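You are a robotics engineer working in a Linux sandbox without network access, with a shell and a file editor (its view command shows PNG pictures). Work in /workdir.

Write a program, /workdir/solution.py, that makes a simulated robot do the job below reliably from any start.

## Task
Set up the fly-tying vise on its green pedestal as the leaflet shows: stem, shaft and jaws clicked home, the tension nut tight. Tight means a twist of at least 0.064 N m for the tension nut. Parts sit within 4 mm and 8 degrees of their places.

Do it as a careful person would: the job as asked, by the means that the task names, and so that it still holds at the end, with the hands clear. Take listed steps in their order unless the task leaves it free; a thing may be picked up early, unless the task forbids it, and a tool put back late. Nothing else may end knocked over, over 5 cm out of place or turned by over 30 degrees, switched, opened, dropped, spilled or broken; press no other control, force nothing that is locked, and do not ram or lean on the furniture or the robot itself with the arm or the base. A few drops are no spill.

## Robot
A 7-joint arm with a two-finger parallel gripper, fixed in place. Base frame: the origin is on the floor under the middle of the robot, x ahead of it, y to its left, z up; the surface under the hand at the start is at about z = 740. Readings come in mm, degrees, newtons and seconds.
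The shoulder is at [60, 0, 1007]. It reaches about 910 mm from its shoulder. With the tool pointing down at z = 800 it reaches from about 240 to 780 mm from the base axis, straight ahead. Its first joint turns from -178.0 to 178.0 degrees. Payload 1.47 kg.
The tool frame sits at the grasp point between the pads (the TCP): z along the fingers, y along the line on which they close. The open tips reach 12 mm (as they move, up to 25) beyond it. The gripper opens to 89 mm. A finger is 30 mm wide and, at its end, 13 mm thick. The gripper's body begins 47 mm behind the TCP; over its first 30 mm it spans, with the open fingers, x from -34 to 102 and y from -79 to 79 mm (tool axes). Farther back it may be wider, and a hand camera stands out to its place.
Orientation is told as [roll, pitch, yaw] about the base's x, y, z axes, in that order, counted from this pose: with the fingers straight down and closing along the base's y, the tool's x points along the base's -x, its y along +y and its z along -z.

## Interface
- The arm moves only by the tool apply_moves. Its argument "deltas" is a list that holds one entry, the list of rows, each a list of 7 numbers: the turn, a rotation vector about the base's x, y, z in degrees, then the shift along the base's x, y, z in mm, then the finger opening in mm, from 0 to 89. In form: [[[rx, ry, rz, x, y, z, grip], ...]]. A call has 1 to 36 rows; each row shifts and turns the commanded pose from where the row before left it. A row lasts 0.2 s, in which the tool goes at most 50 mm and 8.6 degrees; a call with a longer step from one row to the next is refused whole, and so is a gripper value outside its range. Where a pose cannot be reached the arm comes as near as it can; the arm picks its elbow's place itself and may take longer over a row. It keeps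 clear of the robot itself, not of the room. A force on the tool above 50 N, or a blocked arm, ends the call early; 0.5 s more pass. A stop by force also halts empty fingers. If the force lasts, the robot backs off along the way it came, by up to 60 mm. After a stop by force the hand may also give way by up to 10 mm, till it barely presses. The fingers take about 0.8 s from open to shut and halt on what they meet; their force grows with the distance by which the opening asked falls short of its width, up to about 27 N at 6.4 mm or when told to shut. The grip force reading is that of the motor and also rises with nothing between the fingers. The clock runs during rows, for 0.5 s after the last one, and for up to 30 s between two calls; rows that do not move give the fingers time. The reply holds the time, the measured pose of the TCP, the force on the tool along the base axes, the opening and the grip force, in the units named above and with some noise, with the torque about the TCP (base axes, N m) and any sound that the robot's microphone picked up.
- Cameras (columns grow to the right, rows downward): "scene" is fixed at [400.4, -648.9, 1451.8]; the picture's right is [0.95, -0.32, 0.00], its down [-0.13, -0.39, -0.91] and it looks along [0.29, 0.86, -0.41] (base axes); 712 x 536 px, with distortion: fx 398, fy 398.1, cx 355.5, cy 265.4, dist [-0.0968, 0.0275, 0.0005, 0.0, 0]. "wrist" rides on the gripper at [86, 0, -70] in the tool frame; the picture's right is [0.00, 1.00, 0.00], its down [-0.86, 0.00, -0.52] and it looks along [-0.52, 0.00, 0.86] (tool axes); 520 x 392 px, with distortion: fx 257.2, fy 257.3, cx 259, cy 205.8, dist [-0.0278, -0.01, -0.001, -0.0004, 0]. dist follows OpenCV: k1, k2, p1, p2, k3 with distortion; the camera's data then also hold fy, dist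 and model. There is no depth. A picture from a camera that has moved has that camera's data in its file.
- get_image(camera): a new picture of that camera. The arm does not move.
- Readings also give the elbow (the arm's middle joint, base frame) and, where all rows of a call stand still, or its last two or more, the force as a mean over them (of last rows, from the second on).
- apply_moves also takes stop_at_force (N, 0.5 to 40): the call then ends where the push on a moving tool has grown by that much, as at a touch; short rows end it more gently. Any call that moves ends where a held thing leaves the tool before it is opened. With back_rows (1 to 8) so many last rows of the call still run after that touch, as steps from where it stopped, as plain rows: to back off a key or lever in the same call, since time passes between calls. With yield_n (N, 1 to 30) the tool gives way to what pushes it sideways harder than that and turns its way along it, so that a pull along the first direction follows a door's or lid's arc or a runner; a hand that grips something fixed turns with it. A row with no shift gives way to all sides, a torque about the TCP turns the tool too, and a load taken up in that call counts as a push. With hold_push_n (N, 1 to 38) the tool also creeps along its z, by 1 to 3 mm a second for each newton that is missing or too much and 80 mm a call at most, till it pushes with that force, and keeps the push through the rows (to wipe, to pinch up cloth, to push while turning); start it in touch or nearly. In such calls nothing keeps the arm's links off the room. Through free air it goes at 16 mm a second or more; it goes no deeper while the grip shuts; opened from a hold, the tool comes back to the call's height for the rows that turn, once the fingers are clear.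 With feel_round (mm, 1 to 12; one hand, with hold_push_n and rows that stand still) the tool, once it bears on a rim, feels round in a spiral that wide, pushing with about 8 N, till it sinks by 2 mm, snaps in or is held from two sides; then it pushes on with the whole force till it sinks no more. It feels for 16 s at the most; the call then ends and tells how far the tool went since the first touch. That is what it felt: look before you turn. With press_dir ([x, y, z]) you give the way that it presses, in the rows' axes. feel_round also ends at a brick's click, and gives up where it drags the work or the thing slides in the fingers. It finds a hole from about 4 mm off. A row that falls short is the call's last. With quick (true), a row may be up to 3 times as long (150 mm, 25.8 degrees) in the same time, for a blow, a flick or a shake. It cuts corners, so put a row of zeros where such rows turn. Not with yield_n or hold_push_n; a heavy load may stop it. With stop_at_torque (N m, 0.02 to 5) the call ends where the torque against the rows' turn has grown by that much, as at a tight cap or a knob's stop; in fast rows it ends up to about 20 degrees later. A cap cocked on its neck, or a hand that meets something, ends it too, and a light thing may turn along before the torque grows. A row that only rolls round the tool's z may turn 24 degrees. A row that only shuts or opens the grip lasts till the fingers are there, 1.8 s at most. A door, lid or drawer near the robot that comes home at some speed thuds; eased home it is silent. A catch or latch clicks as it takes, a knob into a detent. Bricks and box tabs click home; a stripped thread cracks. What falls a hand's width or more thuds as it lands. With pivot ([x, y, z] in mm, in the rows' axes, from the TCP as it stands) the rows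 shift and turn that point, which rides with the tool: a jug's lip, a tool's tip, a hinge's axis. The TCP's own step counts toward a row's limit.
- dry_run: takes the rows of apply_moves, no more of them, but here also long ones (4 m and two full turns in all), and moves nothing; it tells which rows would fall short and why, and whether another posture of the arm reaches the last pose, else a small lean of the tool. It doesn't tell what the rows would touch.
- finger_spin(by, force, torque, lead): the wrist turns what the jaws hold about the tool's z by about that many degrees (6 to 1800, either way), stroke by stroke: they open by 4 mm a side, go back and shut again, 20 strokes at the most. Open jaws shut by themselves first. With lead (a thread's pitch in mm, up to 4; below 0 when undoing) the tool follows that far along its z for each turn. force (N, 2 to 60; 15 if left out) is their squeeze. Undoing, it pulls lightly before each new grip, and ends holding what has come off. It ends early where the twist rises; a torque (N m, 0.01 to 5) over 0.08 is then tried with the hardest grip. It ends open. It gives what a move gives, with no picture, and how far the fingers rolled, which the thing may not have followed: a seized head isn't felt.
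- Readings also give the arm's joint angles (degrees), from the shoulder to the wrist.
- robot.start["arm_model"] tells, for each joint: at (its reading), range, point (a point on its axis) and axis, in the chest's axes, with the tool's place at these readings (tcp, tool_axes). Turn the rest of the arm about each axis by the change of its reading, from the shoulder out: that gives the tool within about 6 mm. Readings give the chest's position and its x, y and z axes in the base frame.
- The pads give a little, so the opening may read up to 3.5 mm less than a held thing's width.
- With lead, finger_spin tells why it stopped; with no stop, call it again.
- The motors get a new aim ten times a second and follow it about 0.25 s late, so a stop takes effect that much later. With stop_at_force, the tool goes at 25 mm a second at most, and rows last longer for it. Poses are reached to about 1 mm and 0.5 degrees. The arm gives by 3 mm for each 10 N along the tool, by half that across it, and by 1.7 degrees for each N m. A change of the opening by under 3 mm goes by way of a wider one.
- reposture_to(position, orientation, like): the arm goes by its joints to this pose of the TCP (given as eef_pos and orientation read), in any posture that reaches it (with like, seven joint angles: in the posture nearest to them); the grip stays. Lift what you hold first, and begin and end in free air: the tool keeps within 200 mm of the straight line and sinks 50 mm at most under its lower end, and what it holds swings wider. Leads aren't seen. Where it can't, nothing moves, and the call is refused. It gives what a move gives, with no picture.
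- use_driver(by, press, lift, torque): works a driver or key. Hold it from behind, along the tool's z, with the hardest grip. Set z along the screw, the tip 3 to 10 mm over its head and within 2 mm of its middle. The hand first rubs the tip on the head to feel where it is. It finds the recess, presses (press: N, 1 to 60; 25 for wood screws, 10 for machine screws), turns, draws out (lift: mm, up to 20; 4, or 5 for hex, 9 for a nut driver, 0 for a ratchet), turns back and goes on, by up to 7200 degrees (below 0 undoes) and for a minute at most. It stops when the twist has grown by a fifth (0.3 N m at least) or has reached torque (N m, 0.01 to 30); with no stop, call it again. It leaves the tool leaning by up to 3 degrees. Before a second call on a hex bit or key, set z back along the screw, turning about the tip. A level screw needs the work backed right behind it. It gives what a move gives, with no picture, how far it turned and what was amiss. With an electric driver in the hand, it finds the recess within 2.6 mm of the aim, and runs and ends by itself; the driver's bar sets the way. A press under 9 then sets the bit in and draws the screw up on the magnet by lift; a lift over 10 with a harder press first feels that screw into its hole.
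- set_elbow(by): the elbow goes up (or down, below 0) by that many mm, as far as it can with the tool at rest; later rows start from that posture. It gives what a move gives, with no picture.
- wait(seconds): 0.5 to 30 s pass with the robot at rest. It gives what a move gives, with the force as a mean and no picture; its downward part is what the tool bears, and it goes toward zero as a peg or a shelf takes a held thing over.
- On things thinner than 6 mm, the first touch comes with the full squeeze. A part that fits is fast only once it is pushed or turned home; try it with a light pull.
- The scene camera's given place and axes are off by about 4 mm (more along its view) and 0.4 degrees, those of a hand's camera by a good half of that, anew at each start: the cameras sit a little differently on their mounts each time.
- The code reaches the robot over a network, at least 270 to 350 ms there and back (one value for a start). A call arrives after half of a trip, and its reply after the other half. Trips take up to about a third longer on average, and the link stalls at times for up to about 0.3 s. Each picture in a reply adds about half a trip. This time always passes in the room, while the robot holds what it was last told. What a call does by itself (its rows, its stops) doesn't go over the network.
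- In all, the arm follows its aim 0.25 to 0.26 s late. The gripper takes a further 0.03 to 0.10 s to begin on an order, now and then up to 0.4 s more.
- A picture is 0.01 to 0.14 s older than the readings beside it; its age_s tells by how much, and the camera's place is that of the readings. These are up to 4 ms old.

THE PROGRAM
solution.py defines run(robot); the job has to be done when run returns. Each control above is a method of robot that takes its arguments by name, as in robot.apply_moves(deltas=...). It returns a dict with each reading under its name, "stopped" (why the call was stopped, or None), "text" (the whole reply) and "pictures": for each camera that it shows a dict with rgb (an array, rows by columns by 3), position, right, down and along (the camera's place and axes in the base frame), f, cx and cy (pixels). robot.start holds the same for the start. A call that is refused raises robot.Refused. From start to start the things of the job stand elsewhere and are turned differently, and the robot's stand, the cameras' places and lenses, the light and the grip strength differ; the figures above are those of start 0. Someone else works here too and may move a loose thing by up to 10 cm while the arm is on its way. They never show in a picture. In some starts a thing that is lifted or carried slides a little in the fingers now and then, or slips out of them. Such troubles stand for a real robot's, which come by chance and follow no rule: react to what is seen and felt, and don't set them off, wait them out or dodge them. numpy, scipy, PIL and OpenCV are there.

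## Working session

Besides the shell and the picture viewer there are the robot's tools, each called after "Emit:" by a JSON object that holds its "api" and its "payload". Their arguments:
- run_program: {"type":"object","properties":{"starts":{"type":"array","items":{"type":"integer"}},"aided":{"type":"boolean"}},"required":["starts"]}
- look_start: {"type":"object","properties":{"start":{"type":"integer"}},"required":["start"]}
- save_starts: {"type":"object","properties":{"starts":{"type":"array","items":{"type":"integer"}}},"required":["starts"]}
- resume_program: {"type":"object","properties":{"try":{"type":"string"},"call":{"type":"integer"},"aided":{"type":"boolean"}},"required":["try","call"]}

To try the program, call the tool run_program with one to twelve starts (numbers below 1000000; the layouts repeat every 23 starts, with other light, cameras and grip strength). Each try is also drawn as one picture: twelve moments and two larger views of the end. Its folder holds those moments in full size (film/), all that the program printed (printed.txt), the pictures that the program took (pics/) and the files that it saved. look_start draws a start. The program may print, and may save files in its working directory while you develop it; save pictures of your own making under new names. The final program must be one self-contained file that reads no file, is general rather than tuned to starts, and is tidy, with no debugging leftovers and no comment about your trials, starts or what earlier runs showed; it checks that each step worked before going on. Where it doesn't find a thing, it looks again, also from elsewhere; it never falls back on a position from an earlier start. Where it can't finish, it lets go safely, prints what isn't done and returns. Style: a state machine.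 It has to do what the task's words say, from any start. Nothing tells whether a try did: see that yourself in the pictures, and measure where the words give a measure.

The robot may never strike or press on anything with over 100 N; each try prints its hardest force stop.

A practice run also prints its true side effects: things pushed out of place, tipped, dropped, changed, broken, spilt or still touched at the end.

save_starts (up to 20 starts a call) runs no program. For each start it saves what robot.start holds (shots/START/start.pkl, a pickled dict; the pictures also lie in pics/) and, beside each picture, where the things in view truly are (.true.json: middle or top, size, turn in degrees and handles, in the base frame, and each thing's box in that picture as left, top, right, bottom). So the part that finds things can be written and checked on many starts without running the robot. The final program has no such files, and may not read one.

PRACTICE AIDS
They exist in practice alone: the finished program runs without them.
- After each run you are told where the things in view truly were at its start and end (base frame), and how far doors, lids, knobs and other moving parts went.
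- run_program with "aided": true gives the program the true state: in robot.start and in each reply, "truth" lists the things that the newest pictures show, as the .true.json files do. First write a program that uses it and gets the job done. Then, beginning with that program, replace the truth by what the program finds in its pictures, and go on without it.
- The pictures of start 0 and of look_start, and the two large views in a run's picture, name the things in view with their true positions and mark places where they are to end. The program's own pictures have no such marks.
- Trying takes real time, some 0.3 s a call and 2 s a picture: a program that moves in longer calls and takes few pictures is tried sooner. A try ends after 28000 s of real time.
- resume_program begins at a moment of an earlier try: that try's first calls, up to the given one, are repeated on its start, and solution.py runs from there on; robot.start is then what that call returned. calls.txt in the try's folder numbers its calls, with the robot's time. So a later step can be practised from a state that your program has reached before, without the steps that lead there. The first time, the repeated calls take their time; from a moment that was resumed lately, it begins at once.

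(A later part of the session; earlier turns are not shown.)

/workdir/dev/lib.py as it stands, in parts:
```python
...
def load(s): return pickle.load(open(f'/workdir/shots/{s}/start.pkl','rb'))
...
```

Emit:
{"api": "run_program", "payload": {"starts": [1], "aided": true}}

```text
start 1: the program ran to its end; ended at 204 s after 151 calls; force stops 0; side effects: none; picture: runs/006_start1/film.png
truly, at the start (base frame, mm): vise pedestal middle [545.0, 237.0, 759.0], turned -135.0 degrees; thread spool middle [175.0, 629.0, 754.0], turned -150.0 degrees; thread spool middle [109.0, 578.0, 754.0], turned -67.0 degrees; stacker cup middle [696.0, 139.0, 764.0], turned 168.0 degrees; stacker funnel middle [463.0, 118.0, 758.0], turned 6.0 degrees; stop collar middle [60.0, 395.0, 745.0], turned -35.0 degrees; bobbin cradle middle [341.0, 209.0, 784.0], turned -32.0 degrees; spacer sleeve middle [382.0, 302.0, 748.0], turned 158.0 degrees; sight plate arm middle [401.0, 468.0, 756.0], turned -174.0 degrees; sight plate middle [303.0, 535.0, 779.0], turned -46.0 degrees; vise head middle [647.0, 148.0, 769.0], turned -134.0 degrees; friction washer middle [687.0, -1.0, 750.0], turned 45.0 degrees; crank handle middle [632.0, -114.0, 752.0], turned 85.0 degrees; vise stem middle [243.0, 582.0, 824.0], turned -46.0 degrees; rotary shaft middle [740.0, 58.0, 770.0], turned -134.0 degrees; tension nut middle [597.0, 22.0, 761.0], turned -44.0 degrees
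truly, at the end (base frame, mm): vise pedestal middle [545.0, 237.0, 759.0], turned -135.0 degrees; thread spool middle [175.0, 629.0, 754.0], turned -150.0 degrees; thread spool middle [109.0, 578.0, 754.0], turned -67.0 degrees; stacker cup middle [696.0, 139.0, 764.0], turned 168.0 degrees; stacker funnel middle [463.0, 118.0, 758.0], turned 6.0 degrees; stop collar middle [60.0, 395.0, 745.0], turned -35.0 degrees; bobbin cradle middle [341.0, 209.0, 784.0], turned -32.0 degrees; spacer sleeve middle [382.0, 302.0, 748.0], turned 158.0 degrees; sight plate arm middle [401.0, 468.0, 756.0], turned -174.0 degrees; sight plate middle [303.0, 535.0, 779.0], turned -46.0 degrees; vise head middle [647.0, 148.0, 769.0], turned -134.0 degrees; friction washer middle [687.0, -1.0, 750.0], turned 45.0 degrees; crank handle middle [632.0, -114.0, 752.0], turned 85.0 degrees; vise stem middle [243.0, 582.0, 824.0], turned -46.0 degrees; rotary shaft middle [740.0, 58.0, 770.0], turned -134.0 degrees; tension nut middle [597.0, 22.0, 761.0], turned -44.0 degrees
 0.2 | -0.5 0.5 -0.4 | -0.9 -0.1 0.5 | -1.0 0.5 -0.3 | -0.2 -0.3 0.3 | 0.5 -0.7 -0.4 | -1.8 0.6 -0.3 | 0.3 0.9 -1.6 | 0.2 -0.1 -0.1 | -0.1 -0.2 -0.6
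   sd [0.64 0.53 0.67 0.   0.04 0.  ]
z1 t 52.6
  -1.2 0.2 -1.1 | 0.7 -0.5 0.0 | 0.4 -0.8 -0.2 | 0.4 -1.0 0.1 | 0.3 0.9 -0.6 | 0.3 0.9 0.4 | 1.0 -0.9 0.7 | 0.3 0.4 -0.6 | -1.0 -0.3 -0.5 | -0.3 -0.9 -1.0 | -0.3 -0.7 0.0 | 0.9 -0.3 -1.0
   sd [0.67 0.66 0.55 0.   0.03 0.  ]
x3 alt t 65.5
  0.6 1.0 1.6 | 1.0 1.0 -0.6 | -0.7 0.0 0.6 | -0.2 1.0 0.5 | 0.6 -0.3 1.0 | -0.1 0.4 -0.4 | 0.5 -0.9 -0.6 | -0.2 -1.0 0.5 | -0.2 -0.9 0.3 | -1.1 -1.4 -1.9 | -1.3 -1.4 0.1 | -0.2 0.1 -1.0
   sd [0.67 0.88 0.91 0.   0.   0.05]
x3 + zeros t 85.3
  0.2 -0.1 -0.3 | -0.1 -0.1 0.1 | -0.1 -0.7 -1.2 | 1.0 0.2 0.3 | 0.7 -0.2 -1.3 | 0.6 0.5 -2.4 | 1.4 -0.4 0.7 | -1.1 -1.4 -1.0 | 1.3 -0.1 1.5 | -0.7 -0.7 -0.1 | -0.0 0.3 0.4 | 0.8 0.2 1.2
   sd [0.74 0.51 1.08 0.   0.   0.  ]
x0.2 *10 t 119.8
  0.6 0.2 0.4 | -0.7 0.1 0.3 | 1.0 0.3 -0.5 | 0.4 -0.2 0.3 | -0.1 0.9 -0.4 | 0.6 0.4 -1.2 | 0.3 -0.7 0.3 | 0.8 0.8 0.4 | -0.5 0.3 0.4 | 0.1 0.3 0.3 | 0.7 0.7 0.0 | -0.5 0.3 -0.3
   sd [0.54 0.42 0.48 0.   0.   0.  ]
z2 saf t 132.8
  -1.0 -1.5 0.5 | -0.0 0.0 -0.6 | -0.2 0.4 -0.7 | 0.4 0.0 -0.7 | -0.3 -1.0 -0.2 | 1.0 -0.5 -0.5 | 0.4 -0.9 -0.6 | 1.2 0.3 0.0 | 0.1 -0.6 -1.2 | -0.7 0.4 0.0 | -0.5 1.2 0.0 | -0.0 1.0 -0.8
   sd [0.62 0.79 0.45 0.03 0.04 0.  ]
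z2*5 saf t 155.1
  0.4 0.4 0.2 | -0.0 -1.0 -0.1 | -0.0 -0.2 0.7 | 0.3 -0.7 0.0 | 0.1 -0.1 0.7 | -0.3 -0.6 0.2 | 0.3 0.5 -0.7 | 0.7 0.2 -0.6 | -0.9 0.1 -0.3 | -1.0 0.3 -0.7 | -0.4 -1.1 0.4 | -0.2 -0.4 0.1
   sd [0.49 0.52 0.47 0.   0.04 0.04]
z1 yield t 172.5
  -0.6 -0.1 -0.2 | -0.8 -1.2 1.3 | -0.3 0.2 -0.5 | -0.6 -1.0 -1.5 | -0.4 -0.2 -0.9 | -0.2 -0.4 0.2 | 0.6 0.1 -0.6 | 0.2 -0.3 -0.3 | -0.1 0.1 -0.5 | 0.1 -0.1 1.0 | -0.4 -0.5 0.4 | 0.4 0.3 0.5
   sd [0.41 0.44 0.77 0.   0.   0.  ]
z20 t 185.2
  -0.4 -1.4 -1.3 | 0.4 -0.2 -0.2 | -0.0 -0.1 -0.4 | 1.1 -0.4 2.2 | 2.0 0.5 -1.4 | 0.6 -1.8 0.2 | -0.6 -0.8 -1.0 | 0.7 -0.1 0.5 | -0.2 -0.3 1.3 | 1.3 0.0 -0.1 | 0.2 -2.2 0.8 | 0.7 -2.2 1.1
   sd [0.72 0.88 1.05 0.04 0.07 0.05]
rot t 197.9
  0.5 -2.2 0.9 | -0.9 0.0 -0.1 | -0.6 0.0 -0.6 | -0.6 -0.1 -0.6 | -0.6 -0.1 -0.6 | -0.7 0.3 -0.6 | -0.9 0.3 0.4 | -1.9 0.3 -1.5 | -1.4 -0.9 0.4 | 0.3 -0.5 -1.5 | 0.2 -0.5 -1.5 | 0.2 -0.5 -1.5
   sd [0.69 0.67 0.8  0.04 0.07 0.95]
zero push t 204.3
  -0.1 0.1 -2.2 | 0.6 0.1 -3.0 | -0.0 -0.4 -3.9 | -0.2 -0.7 -6.5 | -0.1 -0.5 -7.1 | -1.1 0.4 -8.2
   sd [0.5  0.39 2.23 0.   0.   0.  ]
```

```bash
cd /workdir; head -6 runs/006*/printed.txt
```

```text
x0.1 t 14.2
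  -0.6 0.4 -0.2 | -0.6 0.4 -0.2 | -0.7 0.4 -0.2 | -0.9 0.4 -0.2 | -0.9 0.4 -0.2 | 0.1 -0.3 0.2 | -0.1 -0.3 0.1 | -0.1 -0.9 -0.1 | -0.3 -0.8 -0.1 | -0.4 -0.8 -0.1 | -0.5 -0.8 -0.1 | -0.6 -0.8 -0.1
   sd [0.3  0.56 0.12 0.   0.   0.  ]
x0.3 t 27.0
  -0.1 0.8 0.7 | -0.5 0.8 0.6 | -0.8 0.8 0.6 | 0.3 -0.6 -1.3 | -0.1 -0.5 -1.3 | -0.6 2.4 -0.6 | 0.2 0.0 -0.1 | -0.1 0.1 -0.1 | 0.1 -0.6 -0.8 | -0.3 -0.6 -0.8 | -0.6 -0.6 -0.8 | 0.4 -0.5 -0.4
   sd [0.37 0.89 0.68 0.   0.   0.  ]
```

```bash
cd /workdir; ls runs/005_start1; cat > dev/kin.py <<'E'
import numpy as np, pickle
from scipy.spatial.transform import Rotation as Rot
m=pickle.load(open('/workdir/runs/005_start1/arm_model.pkl','rb'))
P=np.array(m['point']);A=np.array(m['axis']);at=np.array(m['at'])
R=np.eye(3);t=np.zeros(3)
for i in range(7):
    print(i,(R@P[i]+t).round(1),(R@A[i]).round(3))
    r=Rot.from_rotvec(A[i]*np.radians(-at[i])).as_matrix()
    t=R@(P[i]-r@P[i])+t; R=R@r
print((R@m['tcp']+t).round(1),(R@np.array(m['tool_axes']).T).round(3))
E
python3 dev/kin.py; python3 -c "
import numpy,scipy,cv2,PIL; print(numpy.__version__,scipy.__version__,cv2.__version__,PIL.__version__)
import pkgutil; print([m.name for m in pkgutil.iter_modules() if 'site-packages' in str(m.module_finder)])"; lscpu | grep -E "Model name|Flags" | cut -c1-300
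```

```text
arm_model.pkl
calls.txt
film
film.png
pics
printed.txt
solution.py
0 [60.  0.  0.] [0. 0. 1.]
1 [60.  0.  0.] [0. 1. 0.]
2 [ 60.   0. 293.] [ 0. -0.  1.]
3 [112.5   0.  293. ] [-0.  1.  0.]
4 [ 35.   -0.  635.6] [ 0. -0.  1.]
5 [ 35.   -0.  635.6] [-0.  1.  0.]
6 [-4.100e+01 -1.000e-01  7.326e+02] [-0. -0.  1.]
[-4.100e+01 -1.000e-01  8.824e+02] [[-1.  0. -0.]
 [-0. -1. -0.]
 [-0. -0.  1.]]
2.3.5 1.16.1 4.12.0 12.3.0
['OpenGL', 'PIL', 'absl', 'etils', 'fsspec', 'glfw', 'importlib_resources', 'mujoco', 'numpy', 'scipy', 'typing_extensions', 'zipp']bash: lscpu: command not found
```

```bash
cd /workdir; cat > dev/base.py <<'E'
import numpy as np, cv2, pickle, json
from scipy.spatial.transform import Rotation as Rot
R0=np.diag([-1.,1,-1])
def Rtool(o): return Rot.from_euler('xyz',o,degrees=True).as_matrix()@R0
def euler(R): return [float(x) for x in Rot.from_matrix(R@R0).as_euler('xyz',degrees=True)]
def rot(axis,deg):
    a=np.asarray(axis,float); return Rot.from_rotvec(a/np.linalg.norm(a)*np.radians(deg)).as_matrix()
def unit(v): v=np.asarray(v,float); return v/np.linalg.norm(v)
def hdir(a): return np.array([np.cos(np.radians(a)),np.sin(np.radians(a)),0])
Z=np.array([0,0,1.])
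CAMP=np.array([86,0,-70.]); CAMR=np.array([[0,1,0],[-0.8567,0,-0.5158],[-0.5158,0,0.8567]])
JP=np.array([[60,0,0],[60,0,0],[60,0,293],[112.5,0,293],[35,0,635.6],[35,0,635.6],[-41,0,732.6]])
JZ=[2,1,2,1,2,1,2]; TCP0=np.array([-41,0,882.4]); TR0=np.diag([-1.,-1,1])
LO=np.array([-175,-116,-175,-3,-175,-95,-175.]); HI=np.array([175,118,175,181,175,178,175.])
def fk(q):
    R=np.eye(3); t=np.array([0,0,1007.]); ps=[]; ax=[]
    for i in range(7):
        ps.append(R@JP[i]+t); ax.append(R[:,JZ[i]].copy())
        c,s=np.cos(np.radians(q[i])),np.sin(np.radians(q[i]))
        r=np.array([[c,-s,0],[s,c,0],[0,0,1]]) if JZ[i]==2 else np.array([[c,0,s],[0,1,0],[-s,0,c]])
        t=R@(JP[i]-r@JP[i])+t; R=R@r
    return R@TCP0+t,R@TR0,np.array(ps),np.array(ax)
def ik(p,R,q,it=60):
    q=np.array(q,float)
    for k in range(it):
        t,M,ps,ax=fk(q)
        e=np.r_[(p-t)/200,Rot.from_matrix(R@M.T).as_rotvec()]
        if np.linalg.norm(e)<1e-3 and k>15: break
        J=np.vstack([np.cross(ax,t-ps).T/200,ax.T])
        Ji=J.T@np.linalg.inv(J@J.T+1e-3*np.eye(6))
        g=np.zeros(7); g[2]=-np.radians(q[2])*.3
        g+=np.radians(np.maximum(0,LO+15-q)-np.maximum(0,q-HI+15))
        dq=Ji@e+(np.eye(7)-Ji@J)@g*(k<it-15)
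        dq*=min(1,.4/np.abs(dq).max()); q=np.clip(q+np.degrees(dq),LO+3,HI-3)
    return q,np.linalg.norm(e)
def solve(p,R):
    az=np.degrees(np.arctan2(p[1],p[0]-60)); best=None
    for q5,q6,q7 in [(0,70,-120),(0,70,0),(0,70,120),(90,90,0),(-90,90,0),(0,-40,0),(0,-40,140),(0,-40,-140)]:
        q,e=ik(p,R,[az,20,0,90,q5,q6,q7])
        if e<3e-3:
            c=abs(q[2])+.2*abs(q[4])+.05*abs(q[6])
            if best is None or c<best[0]: best=(c,q)
    return None if best is None else best[1]
class Arm:
    def __init__(s,robot):
        s.r=robot; s.take(robot.start); s.grip=min(89,robot.start['opening']); s.cp=s.p.copy(); s.cR=s.R.copy()
    def take(s,d):
        s.d=d; s.p=np.array(d['eef_pos'],float); s.R=Rtool(d['orientation']); s.q=np.array(d['joint angles']); return d
    def rows(s,p,R,grip,step=45,ang=8):
        dp=np.asarray(p,float)-s.cp; dr=np.degrees(Rot.from_matrix(R@s.cR.T).as_rotvec())
        n=int(max(1,np.ceil(np.linalg.norm(dp)/step),np.ceil(np.linalg.norm(dr)/ang)))
        return [[*map(float,dr/n),*map(float,dp/n),float(grip)] for _ in range(n)]
    def go(s,p,R=None,grip=None,step=45,ang=8,**kw):
        if R is None: R=s.cR
        if grip is not None: s.grip=grip
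        rows=s.rows(p,R,s.grip,step,ang)
        s.cp=np.array(p,float); s.cR=R
        for i in range(0,len(rows),36):
            d=s.take(s.r.apply_moves(deltas=[rows[i:i+36]],**kw))
            if d['stopped'] or 'out of reach' in d['text']:
                print('stopped',d['stopped'],[l for l in d['text'].split('\n') if 'reach' in l]); s.cp=s.p.copy(); s.cR=s.R.copy(); break
        return d
    def jump(s,p,R,q=None):
        if q is None: q=solve(np.asarray(p,float),R)
        d=s.take(s.r.reposture_to(position=[float(x) for x in p],orientation=euler(R),like=[float(x) for x in q]))
        s.cp=np.array(p,float); s.cR=R
        return d
    def pic(s,c='wrist'): return s.r.get_image(camera=c)['pictures'][c]
def viewpose(T,az,tilt,D,off=11):
    """camera stands towards azimuth az from T; tool leans by tilt (camera lower)."""
    h=hdir(az); t=np.radians(tilt)
    z=-Z*np.cos(t)-h*np.sin(t); x=h*np.cos(t)-Z*np.sin(t); R=np.array([x,np.cross(z,x),z]).T
    v=R@np.array([-np.sin(np.radians(off)),0,np.cos(np.radians(off))])
    return np.asarray(T,float)-v*D-R@CAMP,R
E
cat dev/base.py > solution.py; cat >> solution.py <<'E'
def run(robot):
    a=Arm(robot)
    T=[('ped',(545,237,765),170),('sock',(505,197,770),100),('head',(647,148,769),95),('shaft',(740,58,770),110),('nut',(597,22,761),90),('jaw',(635,70,768),100),('crank',(632,-114,752),100),('washer',(687,-1,750),95),('cup',(696,139,764),100),('funnel',(463,118,758),100),('sleeve',(382,302,748),90),('cradle',(341,209,784),180),('arm',(401,468,756),130),('plate',(303,535,779),140),('stemtop',(243,582,890),90),('stemlow',(243,582,790),170),('collar',(60,395,745),90),('spool',(109,578,754),100)]
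    log=[]
    for n,t,D in T:
        t=np.array(t,float); az0=np.degrees(np.arctan2(t[1],t[0]-60))
        for daz,tilt in [(160,0),(200,35),(110,35),(-90,35),(20,35)]:
            p,R=viewpose(t,az0+daz,tilt,D)
            tips=[p+R@np.array([x,y,15]) for x in(-15,15) for y in(-58,58)]
            low=min(x[2] for x in tips)
            lim=800
            if min(np.linalg.norm((p-[243,582,0])[:2]),np.linalg.norm((p+R@CAMP-[243,582,0])[:2]))<100: lim=912
            while min((p+R@np.array([x,0,15]))[2] for x in(-15,15))<lim or (p+R@CAMP)[2]<lim+25:
                p=p-R@np.array([-.19,0,.98])*3
            if any(((p+R@np.array(c))[:2]-[550,522])@[.727,.686]>-25 and -60<((p+R@np.array(c))[:2]-[550,522])@[.686,-.727]<480 for c in [(0,58,15),(0,-58,15),(120,0,-70),(-50,0,-200),(50,0,-200)]): print(n,daz,'leaflet'); continue
            q=solve(p,R); q2=solve(p+[0,0,1000-p[2]],R) 
            if q is None or q2 is None: print(n,daz,'unreachable'); continue
            up=p.copy(); up[2]=max(p[2],1000)
            try: a.jump(up,R,q2)
            except robot.Refused as e: print(n,daz,'refused',e); continue
            a.go(p,R)
            pic=a.pic(); log.append((n,pic,a.p,a.R,a.q))
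            print(n,daz,q.round(),a.q.round(),(a.p-p).round(1))
            a.go(up,R)
    pickle.dump(log,open('survey.pkl','wb'))
E
```

```text
(no output)
```

Emit:
{"api": "run_program", "payload": {"starts": [1], "aided": true}}

```text
start 1: the program ran to its end; ended at 690 s after 300 calls; force stops 0; side effects: none; picture: runs/007_start1/film.png
truly, at the start (base frame, mm): vise pedestal middle [545.0, 237.0, 759.0], turned -135.0 degrees; thread spool middle [175.0, 629.0, 754.0], turned -150.0 degrees; thread spool middle [109.0, 578.0, 754.0], turned -67.0 degrees; stacker cup middle [696.0, 139.0, 764.0], turned 168.0 degrees; stacker funnel middle [463.0, 118.0, 758.0], turned 6.0 degrees; stop collar middle [60.0, 395.0, 745.0], turned -35.0 degrees; bobbin cradle middle [341.0, 209.0, 784.0], turned -32.0 degrees; spacer sleeve middle [382.0, 302.0, 748.0], turned 158.0 degrees; sight plate arm middle [401.0, 468.0, 756.0], turned -174.0 degrees; sight plate middle [303.0, 535.0, 779.0], turned -46.0 degrees; vise head middle [647.0, 148.0, 769.0], turned -134.0 degrees; friction washer middle [687.0, -1.0, 750.0], turned 45.0 degrees; crank handle middle [632.0, -114.0, 752.0], turned 85.0 degrees; vise stem middle [243.0, 582.0, 824.0], turned -46.0 degrees; rotary shaft middle [740.0, 58.0, 770.0], turned -134.0 degrees; tension nut middle [597.0, 22.0, 761.0], turned -44.0 degrees
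truly, at the end (base frame, mm): vise pedestal middle [545.0, 237.0, 759.0], turned -135.0 degrees; thread spool middle [175.0, 629.0, 754.0], turned -150.0 degrees; thread spool middle [109.0, 578.0, 754.0], turned -67.0 degrees; stacker cup middle [696.0, 139.0, 764.0], turned 168.0 degrees; stacker funnel middle [463.0, 118.0, 758.0], turned 6.0 degrees; stop collar middle [60.0, 395.0, 745.0], turned -35.0 degrees; bobbin cradle middle [341.0, 209.0, 784.0], turned -32.0 degrees; spacer sleeve middle [382.0, 302.0, 748.0], turned 158.0 degrees; sight plate arm middle [401.0, 468.0, 756.0], turned -174.0 degrees; sight plate middle [303.0, 535.0, 779.0], turned -46.0 degrees; vise head middle [647.0, 148.0, 769.0], turned -134.0 degrees; friction washer middle [687.0, -1.0, 750.0], turned 45.0 degrees; crank handle middle [632.0, -114.0, 752.0], turned 85.0 degrees; vise stem middle [243.0, 582.0, 824.0], turned -46.0 degrees; rotary shaft middle [740.0, 58.0, 770.0], turned -134.0 degrees; tension nut middle [597.0, 22.0, 761.0], turned -44.0 degrees
98.] [ 45.  23.  13. 121.  60.   6. 104.] [ 0.5  1.6 -1.2]
arm 110 [ 62.  28.   0. 106. -48.  49. -68.] [ 63.  28.  -1. 107. -48.  49. -68.] [-0.2 -2.3 -2.7]
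arm -90 [44. 34. -1. 95. 39. 64. 58.] [43. 34.  2. 96. 38. 63. 58.] [-0.8 -1.3  0.6]
arm 20 unreachable
plate 160 [  63.   33.    1.   77.   -1.   69. -161.] [  61.   33.    5.   77.   -2.   70. -160.] [0.6 0.3 1.4]
plate 200 [ 63.  -1.   0. 135.  45.  18. 117.] [ 62.   0.   2. 134.  46.  18. 117.] [ 2.8  0.3 -2.7]
plate 110 [ 84.  20.  -1. 102. -40.  63. -72.] [ 81.  20.   2. 102. -41.  63. -71.] [ 1.3  0.5 -1.7]
plate -90 [48. 33. -1. 81. 34. 81. 62.] [46. 33.  1. 81. 33. 80. 62.] [ 1.1 -0.6 -0.7]
plate 20 unreachable
stemtop 160 [  70.   45.    2.   58.   -1.   77. -161.] [  68.   45.    4.   57.   -3.   78. -161.] [ 2.  -1.   0.1]
stemtop 200 [ 72.  19.   1. 110.  31.  21. 134.] [ 70.  19.   3. 110.  30.  22. 135.] [-0.2 -1.2  0.8]
stemtop 110 [ 80.  26.  -1.  93. -40.  59. -83.] [ 76.  25.   3.  93. -42.  60. -82.] [-0.5 -2.1  0.9]
stemtop -90 [65. 32. -1. 82. 36. 75. 70.] [64. 32.  1. 82. 35. 75. 70.] [-1.4  0.2  1.8]
stemtop 20 unreachable
stemlow 160 [  70.   39.    1.   67.   -1.   73. -161.] [  68.   39.    4.   68.   -3.   73. -160.] [-1.8 -2.3 -0.8]
stemlow 200 [ 71.   6.  -0. 128.  43.  18. 120.] [ 71.   5.   0. 128.  43.  18. 120.] [ 0.1 -0.8  1.9]
stemlow 110 [ 89.  24.  -1.  97. -40.  63. -75.] [ 86.  24.   3.  96. -41.  64. -74.] [0.1 1.9 0.9]
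stemlow -90 [56. 37. -1. 75. 34. 81. 64.] [55. 37.  1. 75. 33. 81. 64.] [ 0.6  0.2 -1.8]
stemlow 20 unreachable
collar 160 [  86.   10.    2.  132.   -1.   38. -162.] [  84.   10.    4.  132.   -1.   38. -162.] [-0.2  0.3  0.7]
collar 200 [  70.    7.   -1.  157.  -64.  -25. -153.] [125.  -1. -29. 149. 111.   8.  57.] [-0.6 -1.4 -0. ]
collar 110 [100.   2.   0. 145. -57.  42. -53.] [ 96.   3.   4. 144. -58.  42. -52.] [ 0.5  1.2 -0.5]
collar -90 [ 78.   7.  -0. 138.  44.  53.  45.] [ 73.   7.   4. 138.  44.  53.  45.] [ 2.2 -3.6 -1. ]
collar 20 [ 94.  21.   0. 115.  -9.  78. -11.] [ 92.  21.   3. 116. -10.  78. -10.] [ 0.9 -0.2  0.9]
spool 160 [  82.   42.    2.   82.   -1.   56. -161.] [  79.   42.    6.   82.   -5.   56. -159.] [0.3 1.  1.4]
spool 200 [ 89.  27.   0. 116.  71.  10.  96.] [ 71.  27.  19. 119.  52.   3. 109.] [2.2 0.3 1.2]
spool 110 [106.  18.  -1. 104. -39.  64. -70.] [104.  18.   2. 104. -40.  65. -69.] [ 2.1 -1.5 -0.1]
spool -90 [65. 33. -1. 80. 33. 82. 60.] [63. 33.  1. 80. 32. 82. 60.] [-0.5 -1.4  0. ]
spool 20 unreachable
```

```bash
cd /workdir/dev; cat > showsurvey.py <<'E'
from lib import *
import sys
L=pickle.load(open('../runs/007_start1/survey.pkl','rb'))
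rows=[]
W=int(sys.argv[1])
for n in sys.argv[2:]:
    ims=[]
    for i,l in enumerate(L):
        if l[0]!=n: continue
        im=l[1]['rgb'][:,:,::-1]
        y0=max(0,112-W//2)
        im=cv2.resize(im[y0:y0+W,259-W//2:259+W//2],(480,480),interpolation=cv2.INTER_CUBIC)[::-1,::-1].copy()
        cv2.putText(im,f'{n} {i}',(5,20),0,.7,(0,255,255),2); ims.append(im)
    while len(ims)<4: ims.append(np.zeros((480,480,3),np.uint8))
    rows.append(np.hstack(ims[:4]))
cv2.imwrite('v.png',np.vstack(rows))
E
python3 showsurvey.py 240 ped sock shaft
```

```text
(no output)
```

View /workdir/dev/v.png

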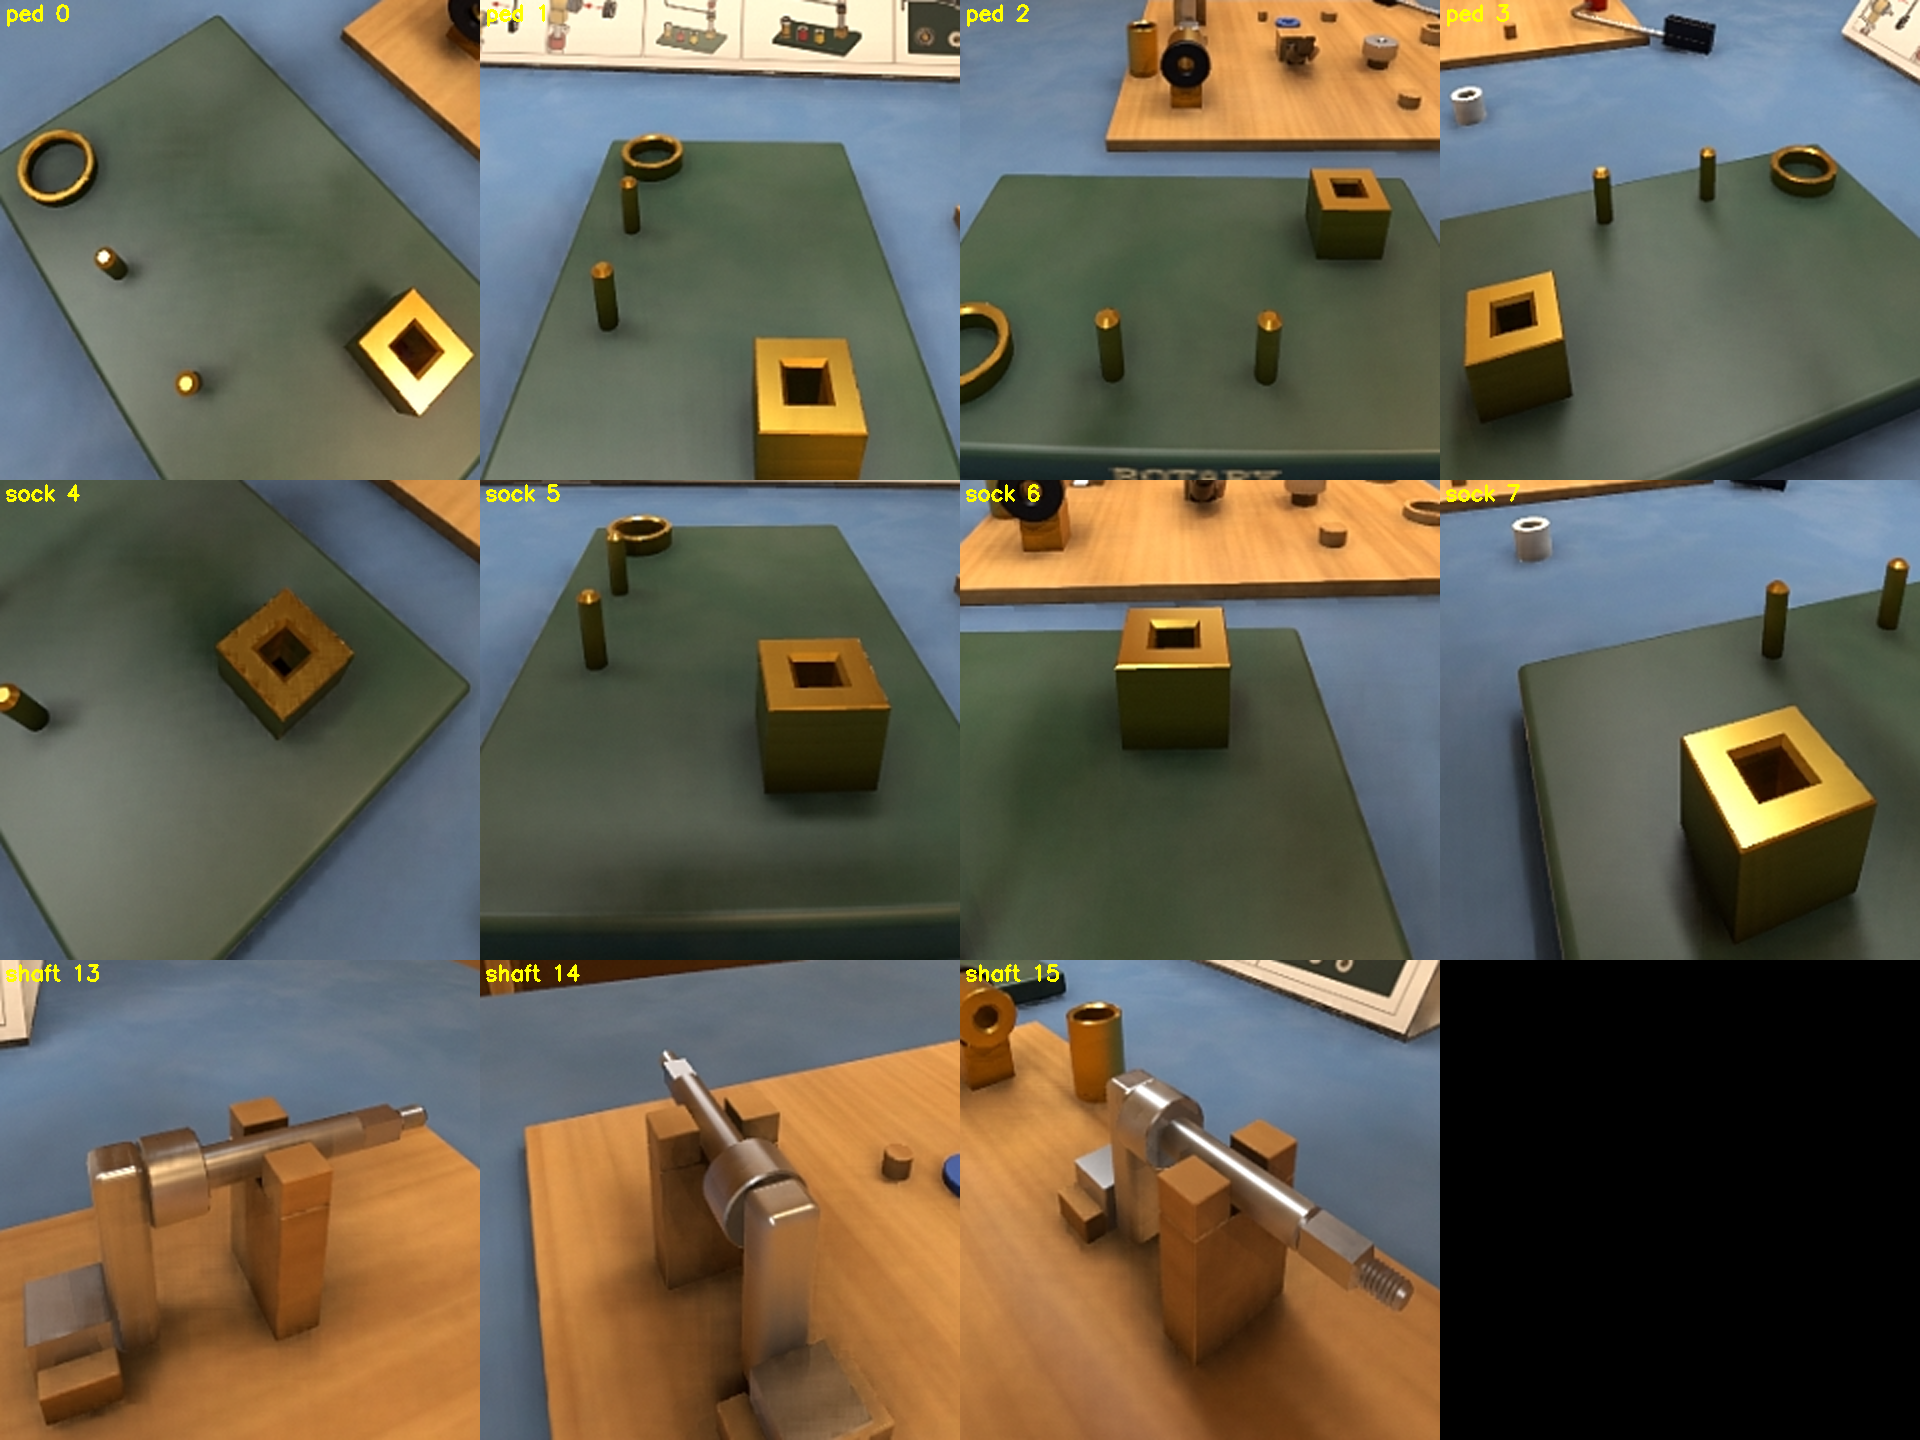

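```bash
cd /workdir/dev; python3 showsurvey.py 200 head jaw crank; cp v.png v2.png; sed -i 's/(480,480)/(S,S)/; s/(480,480,3)/(S,S,3)/; s/^W=.*/W=int(sys.argv[1]); S=480 if W>130 else 330/' showsurvey.py; python3 showsurvey.py 120 nut washer funnel collar spool
```

```text
(no output)
```

View /workdir/dev/v2.png

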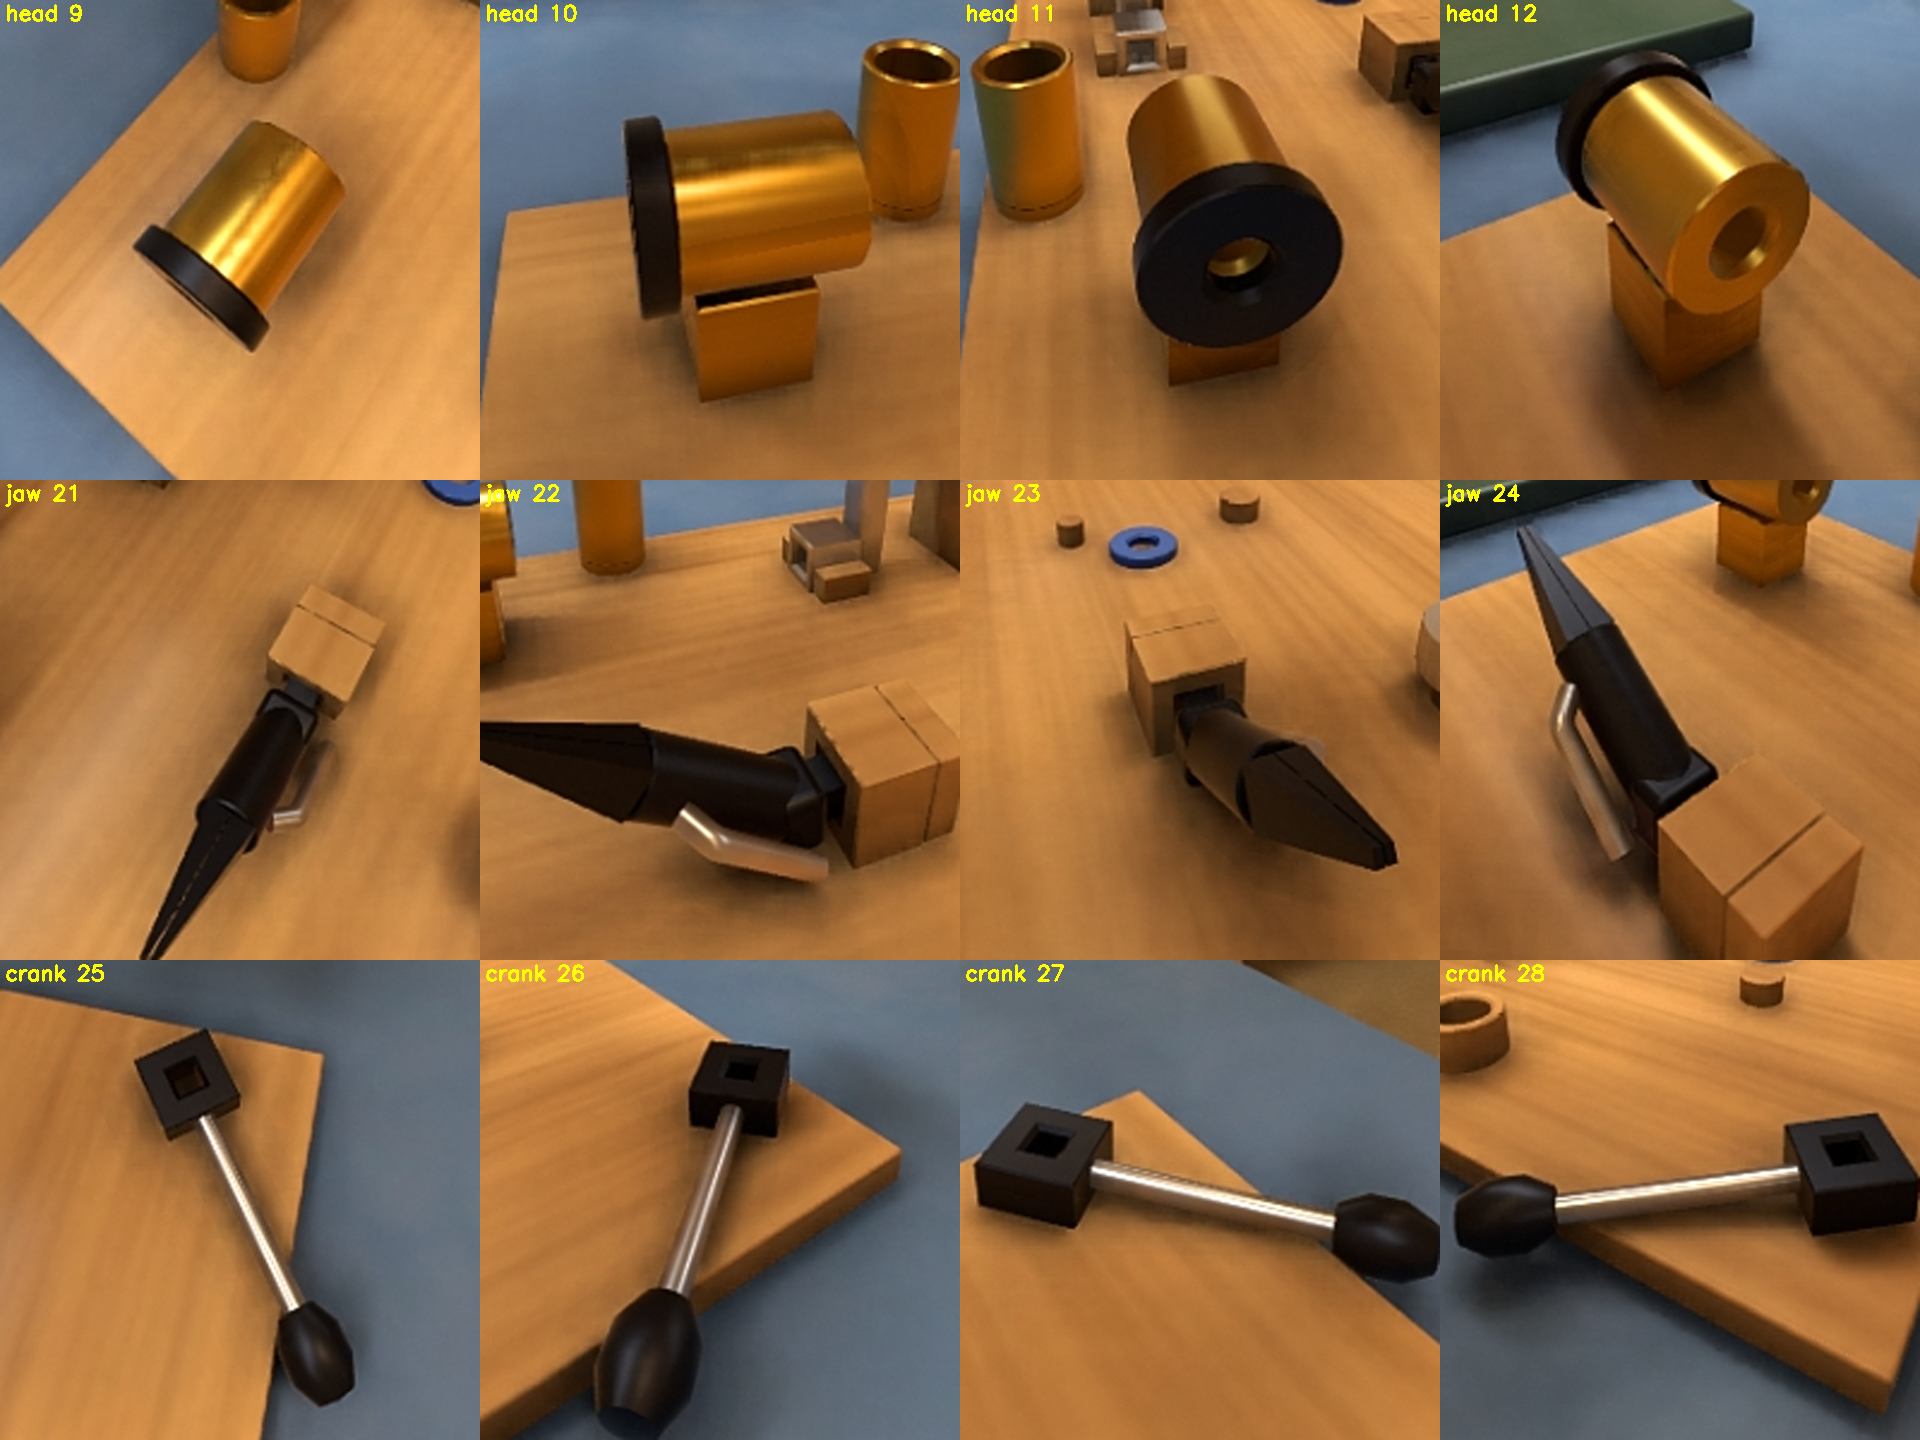

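View /workdir/dev/v.png

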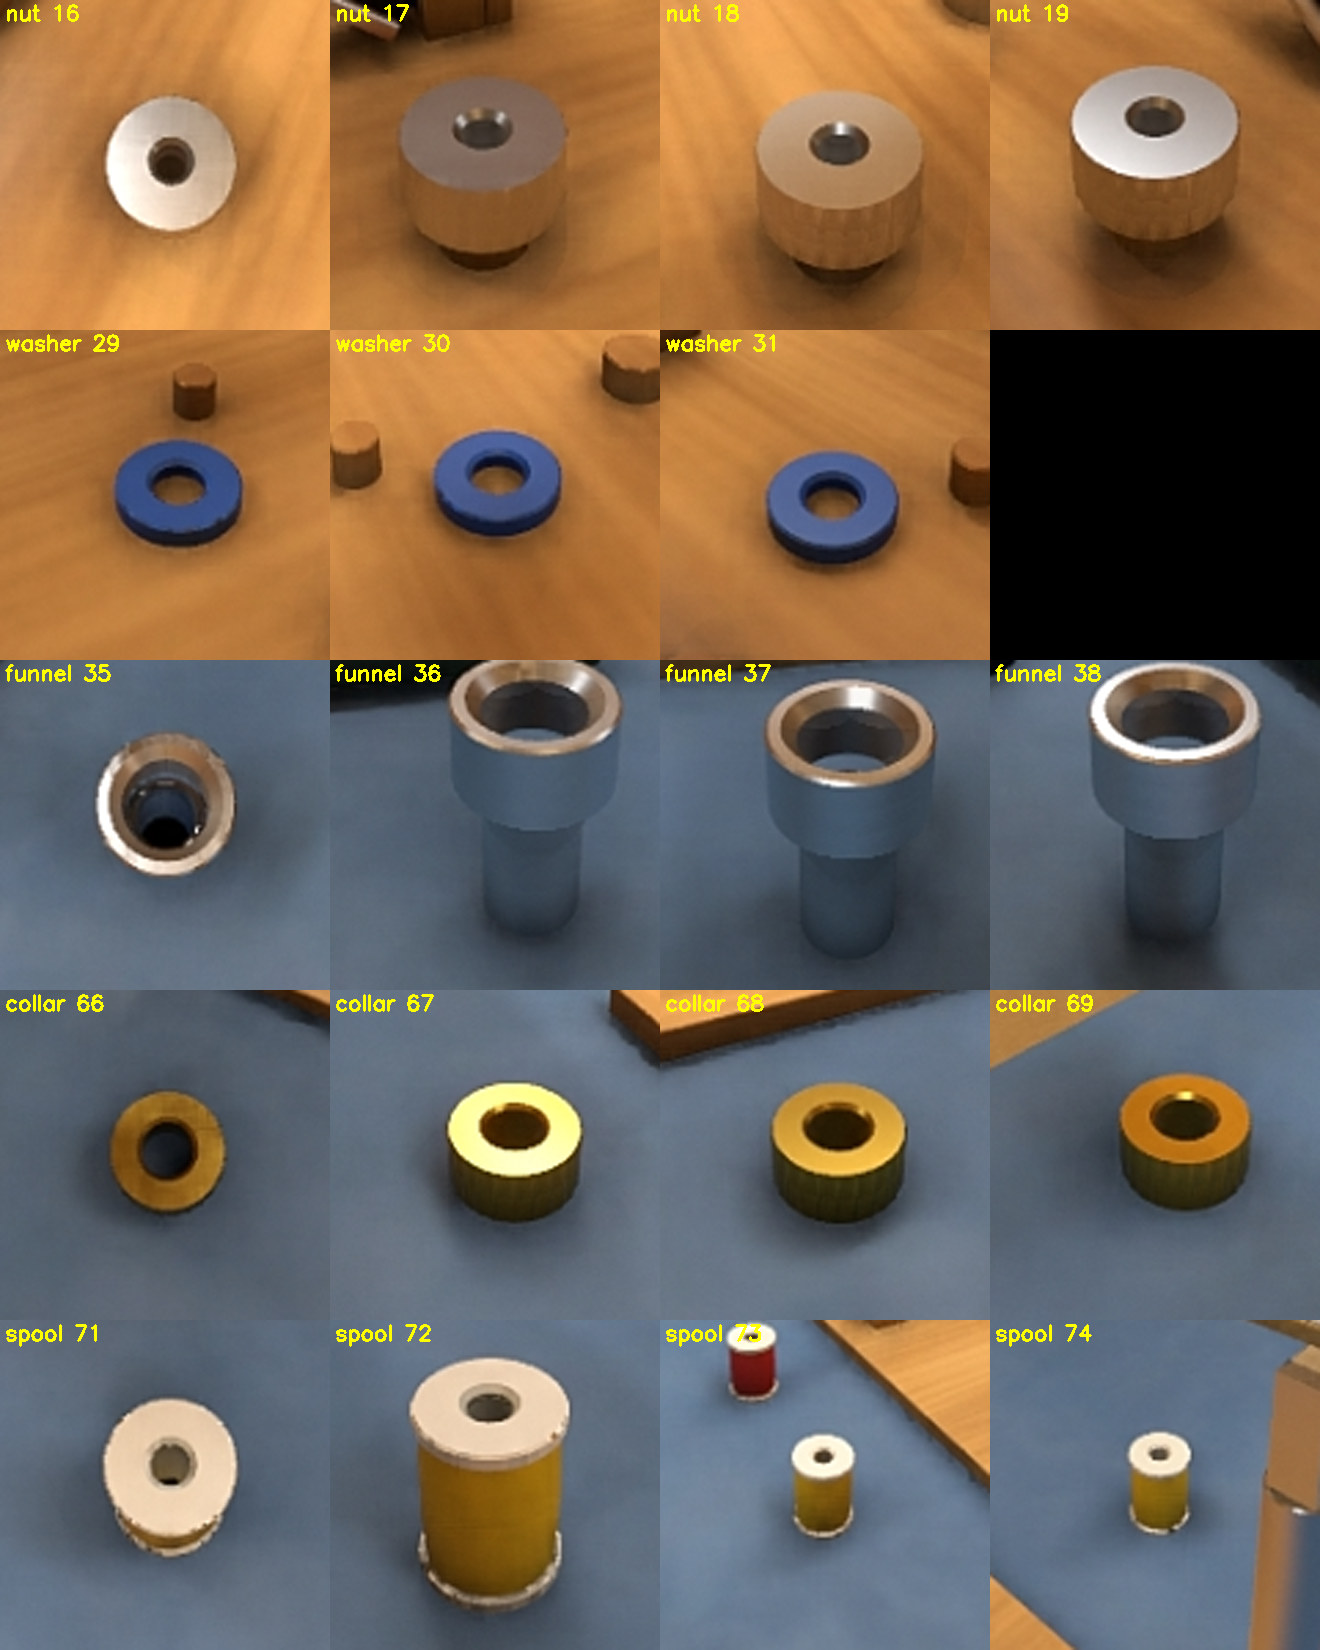

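```bash
cd /workdir/dev; python3 showsurvey.py 290 cradle arm stemlow; cp v.png v2.png; python3 showsurvey.py 130 sleeve stemtop plate
```

```text
(no output)
```

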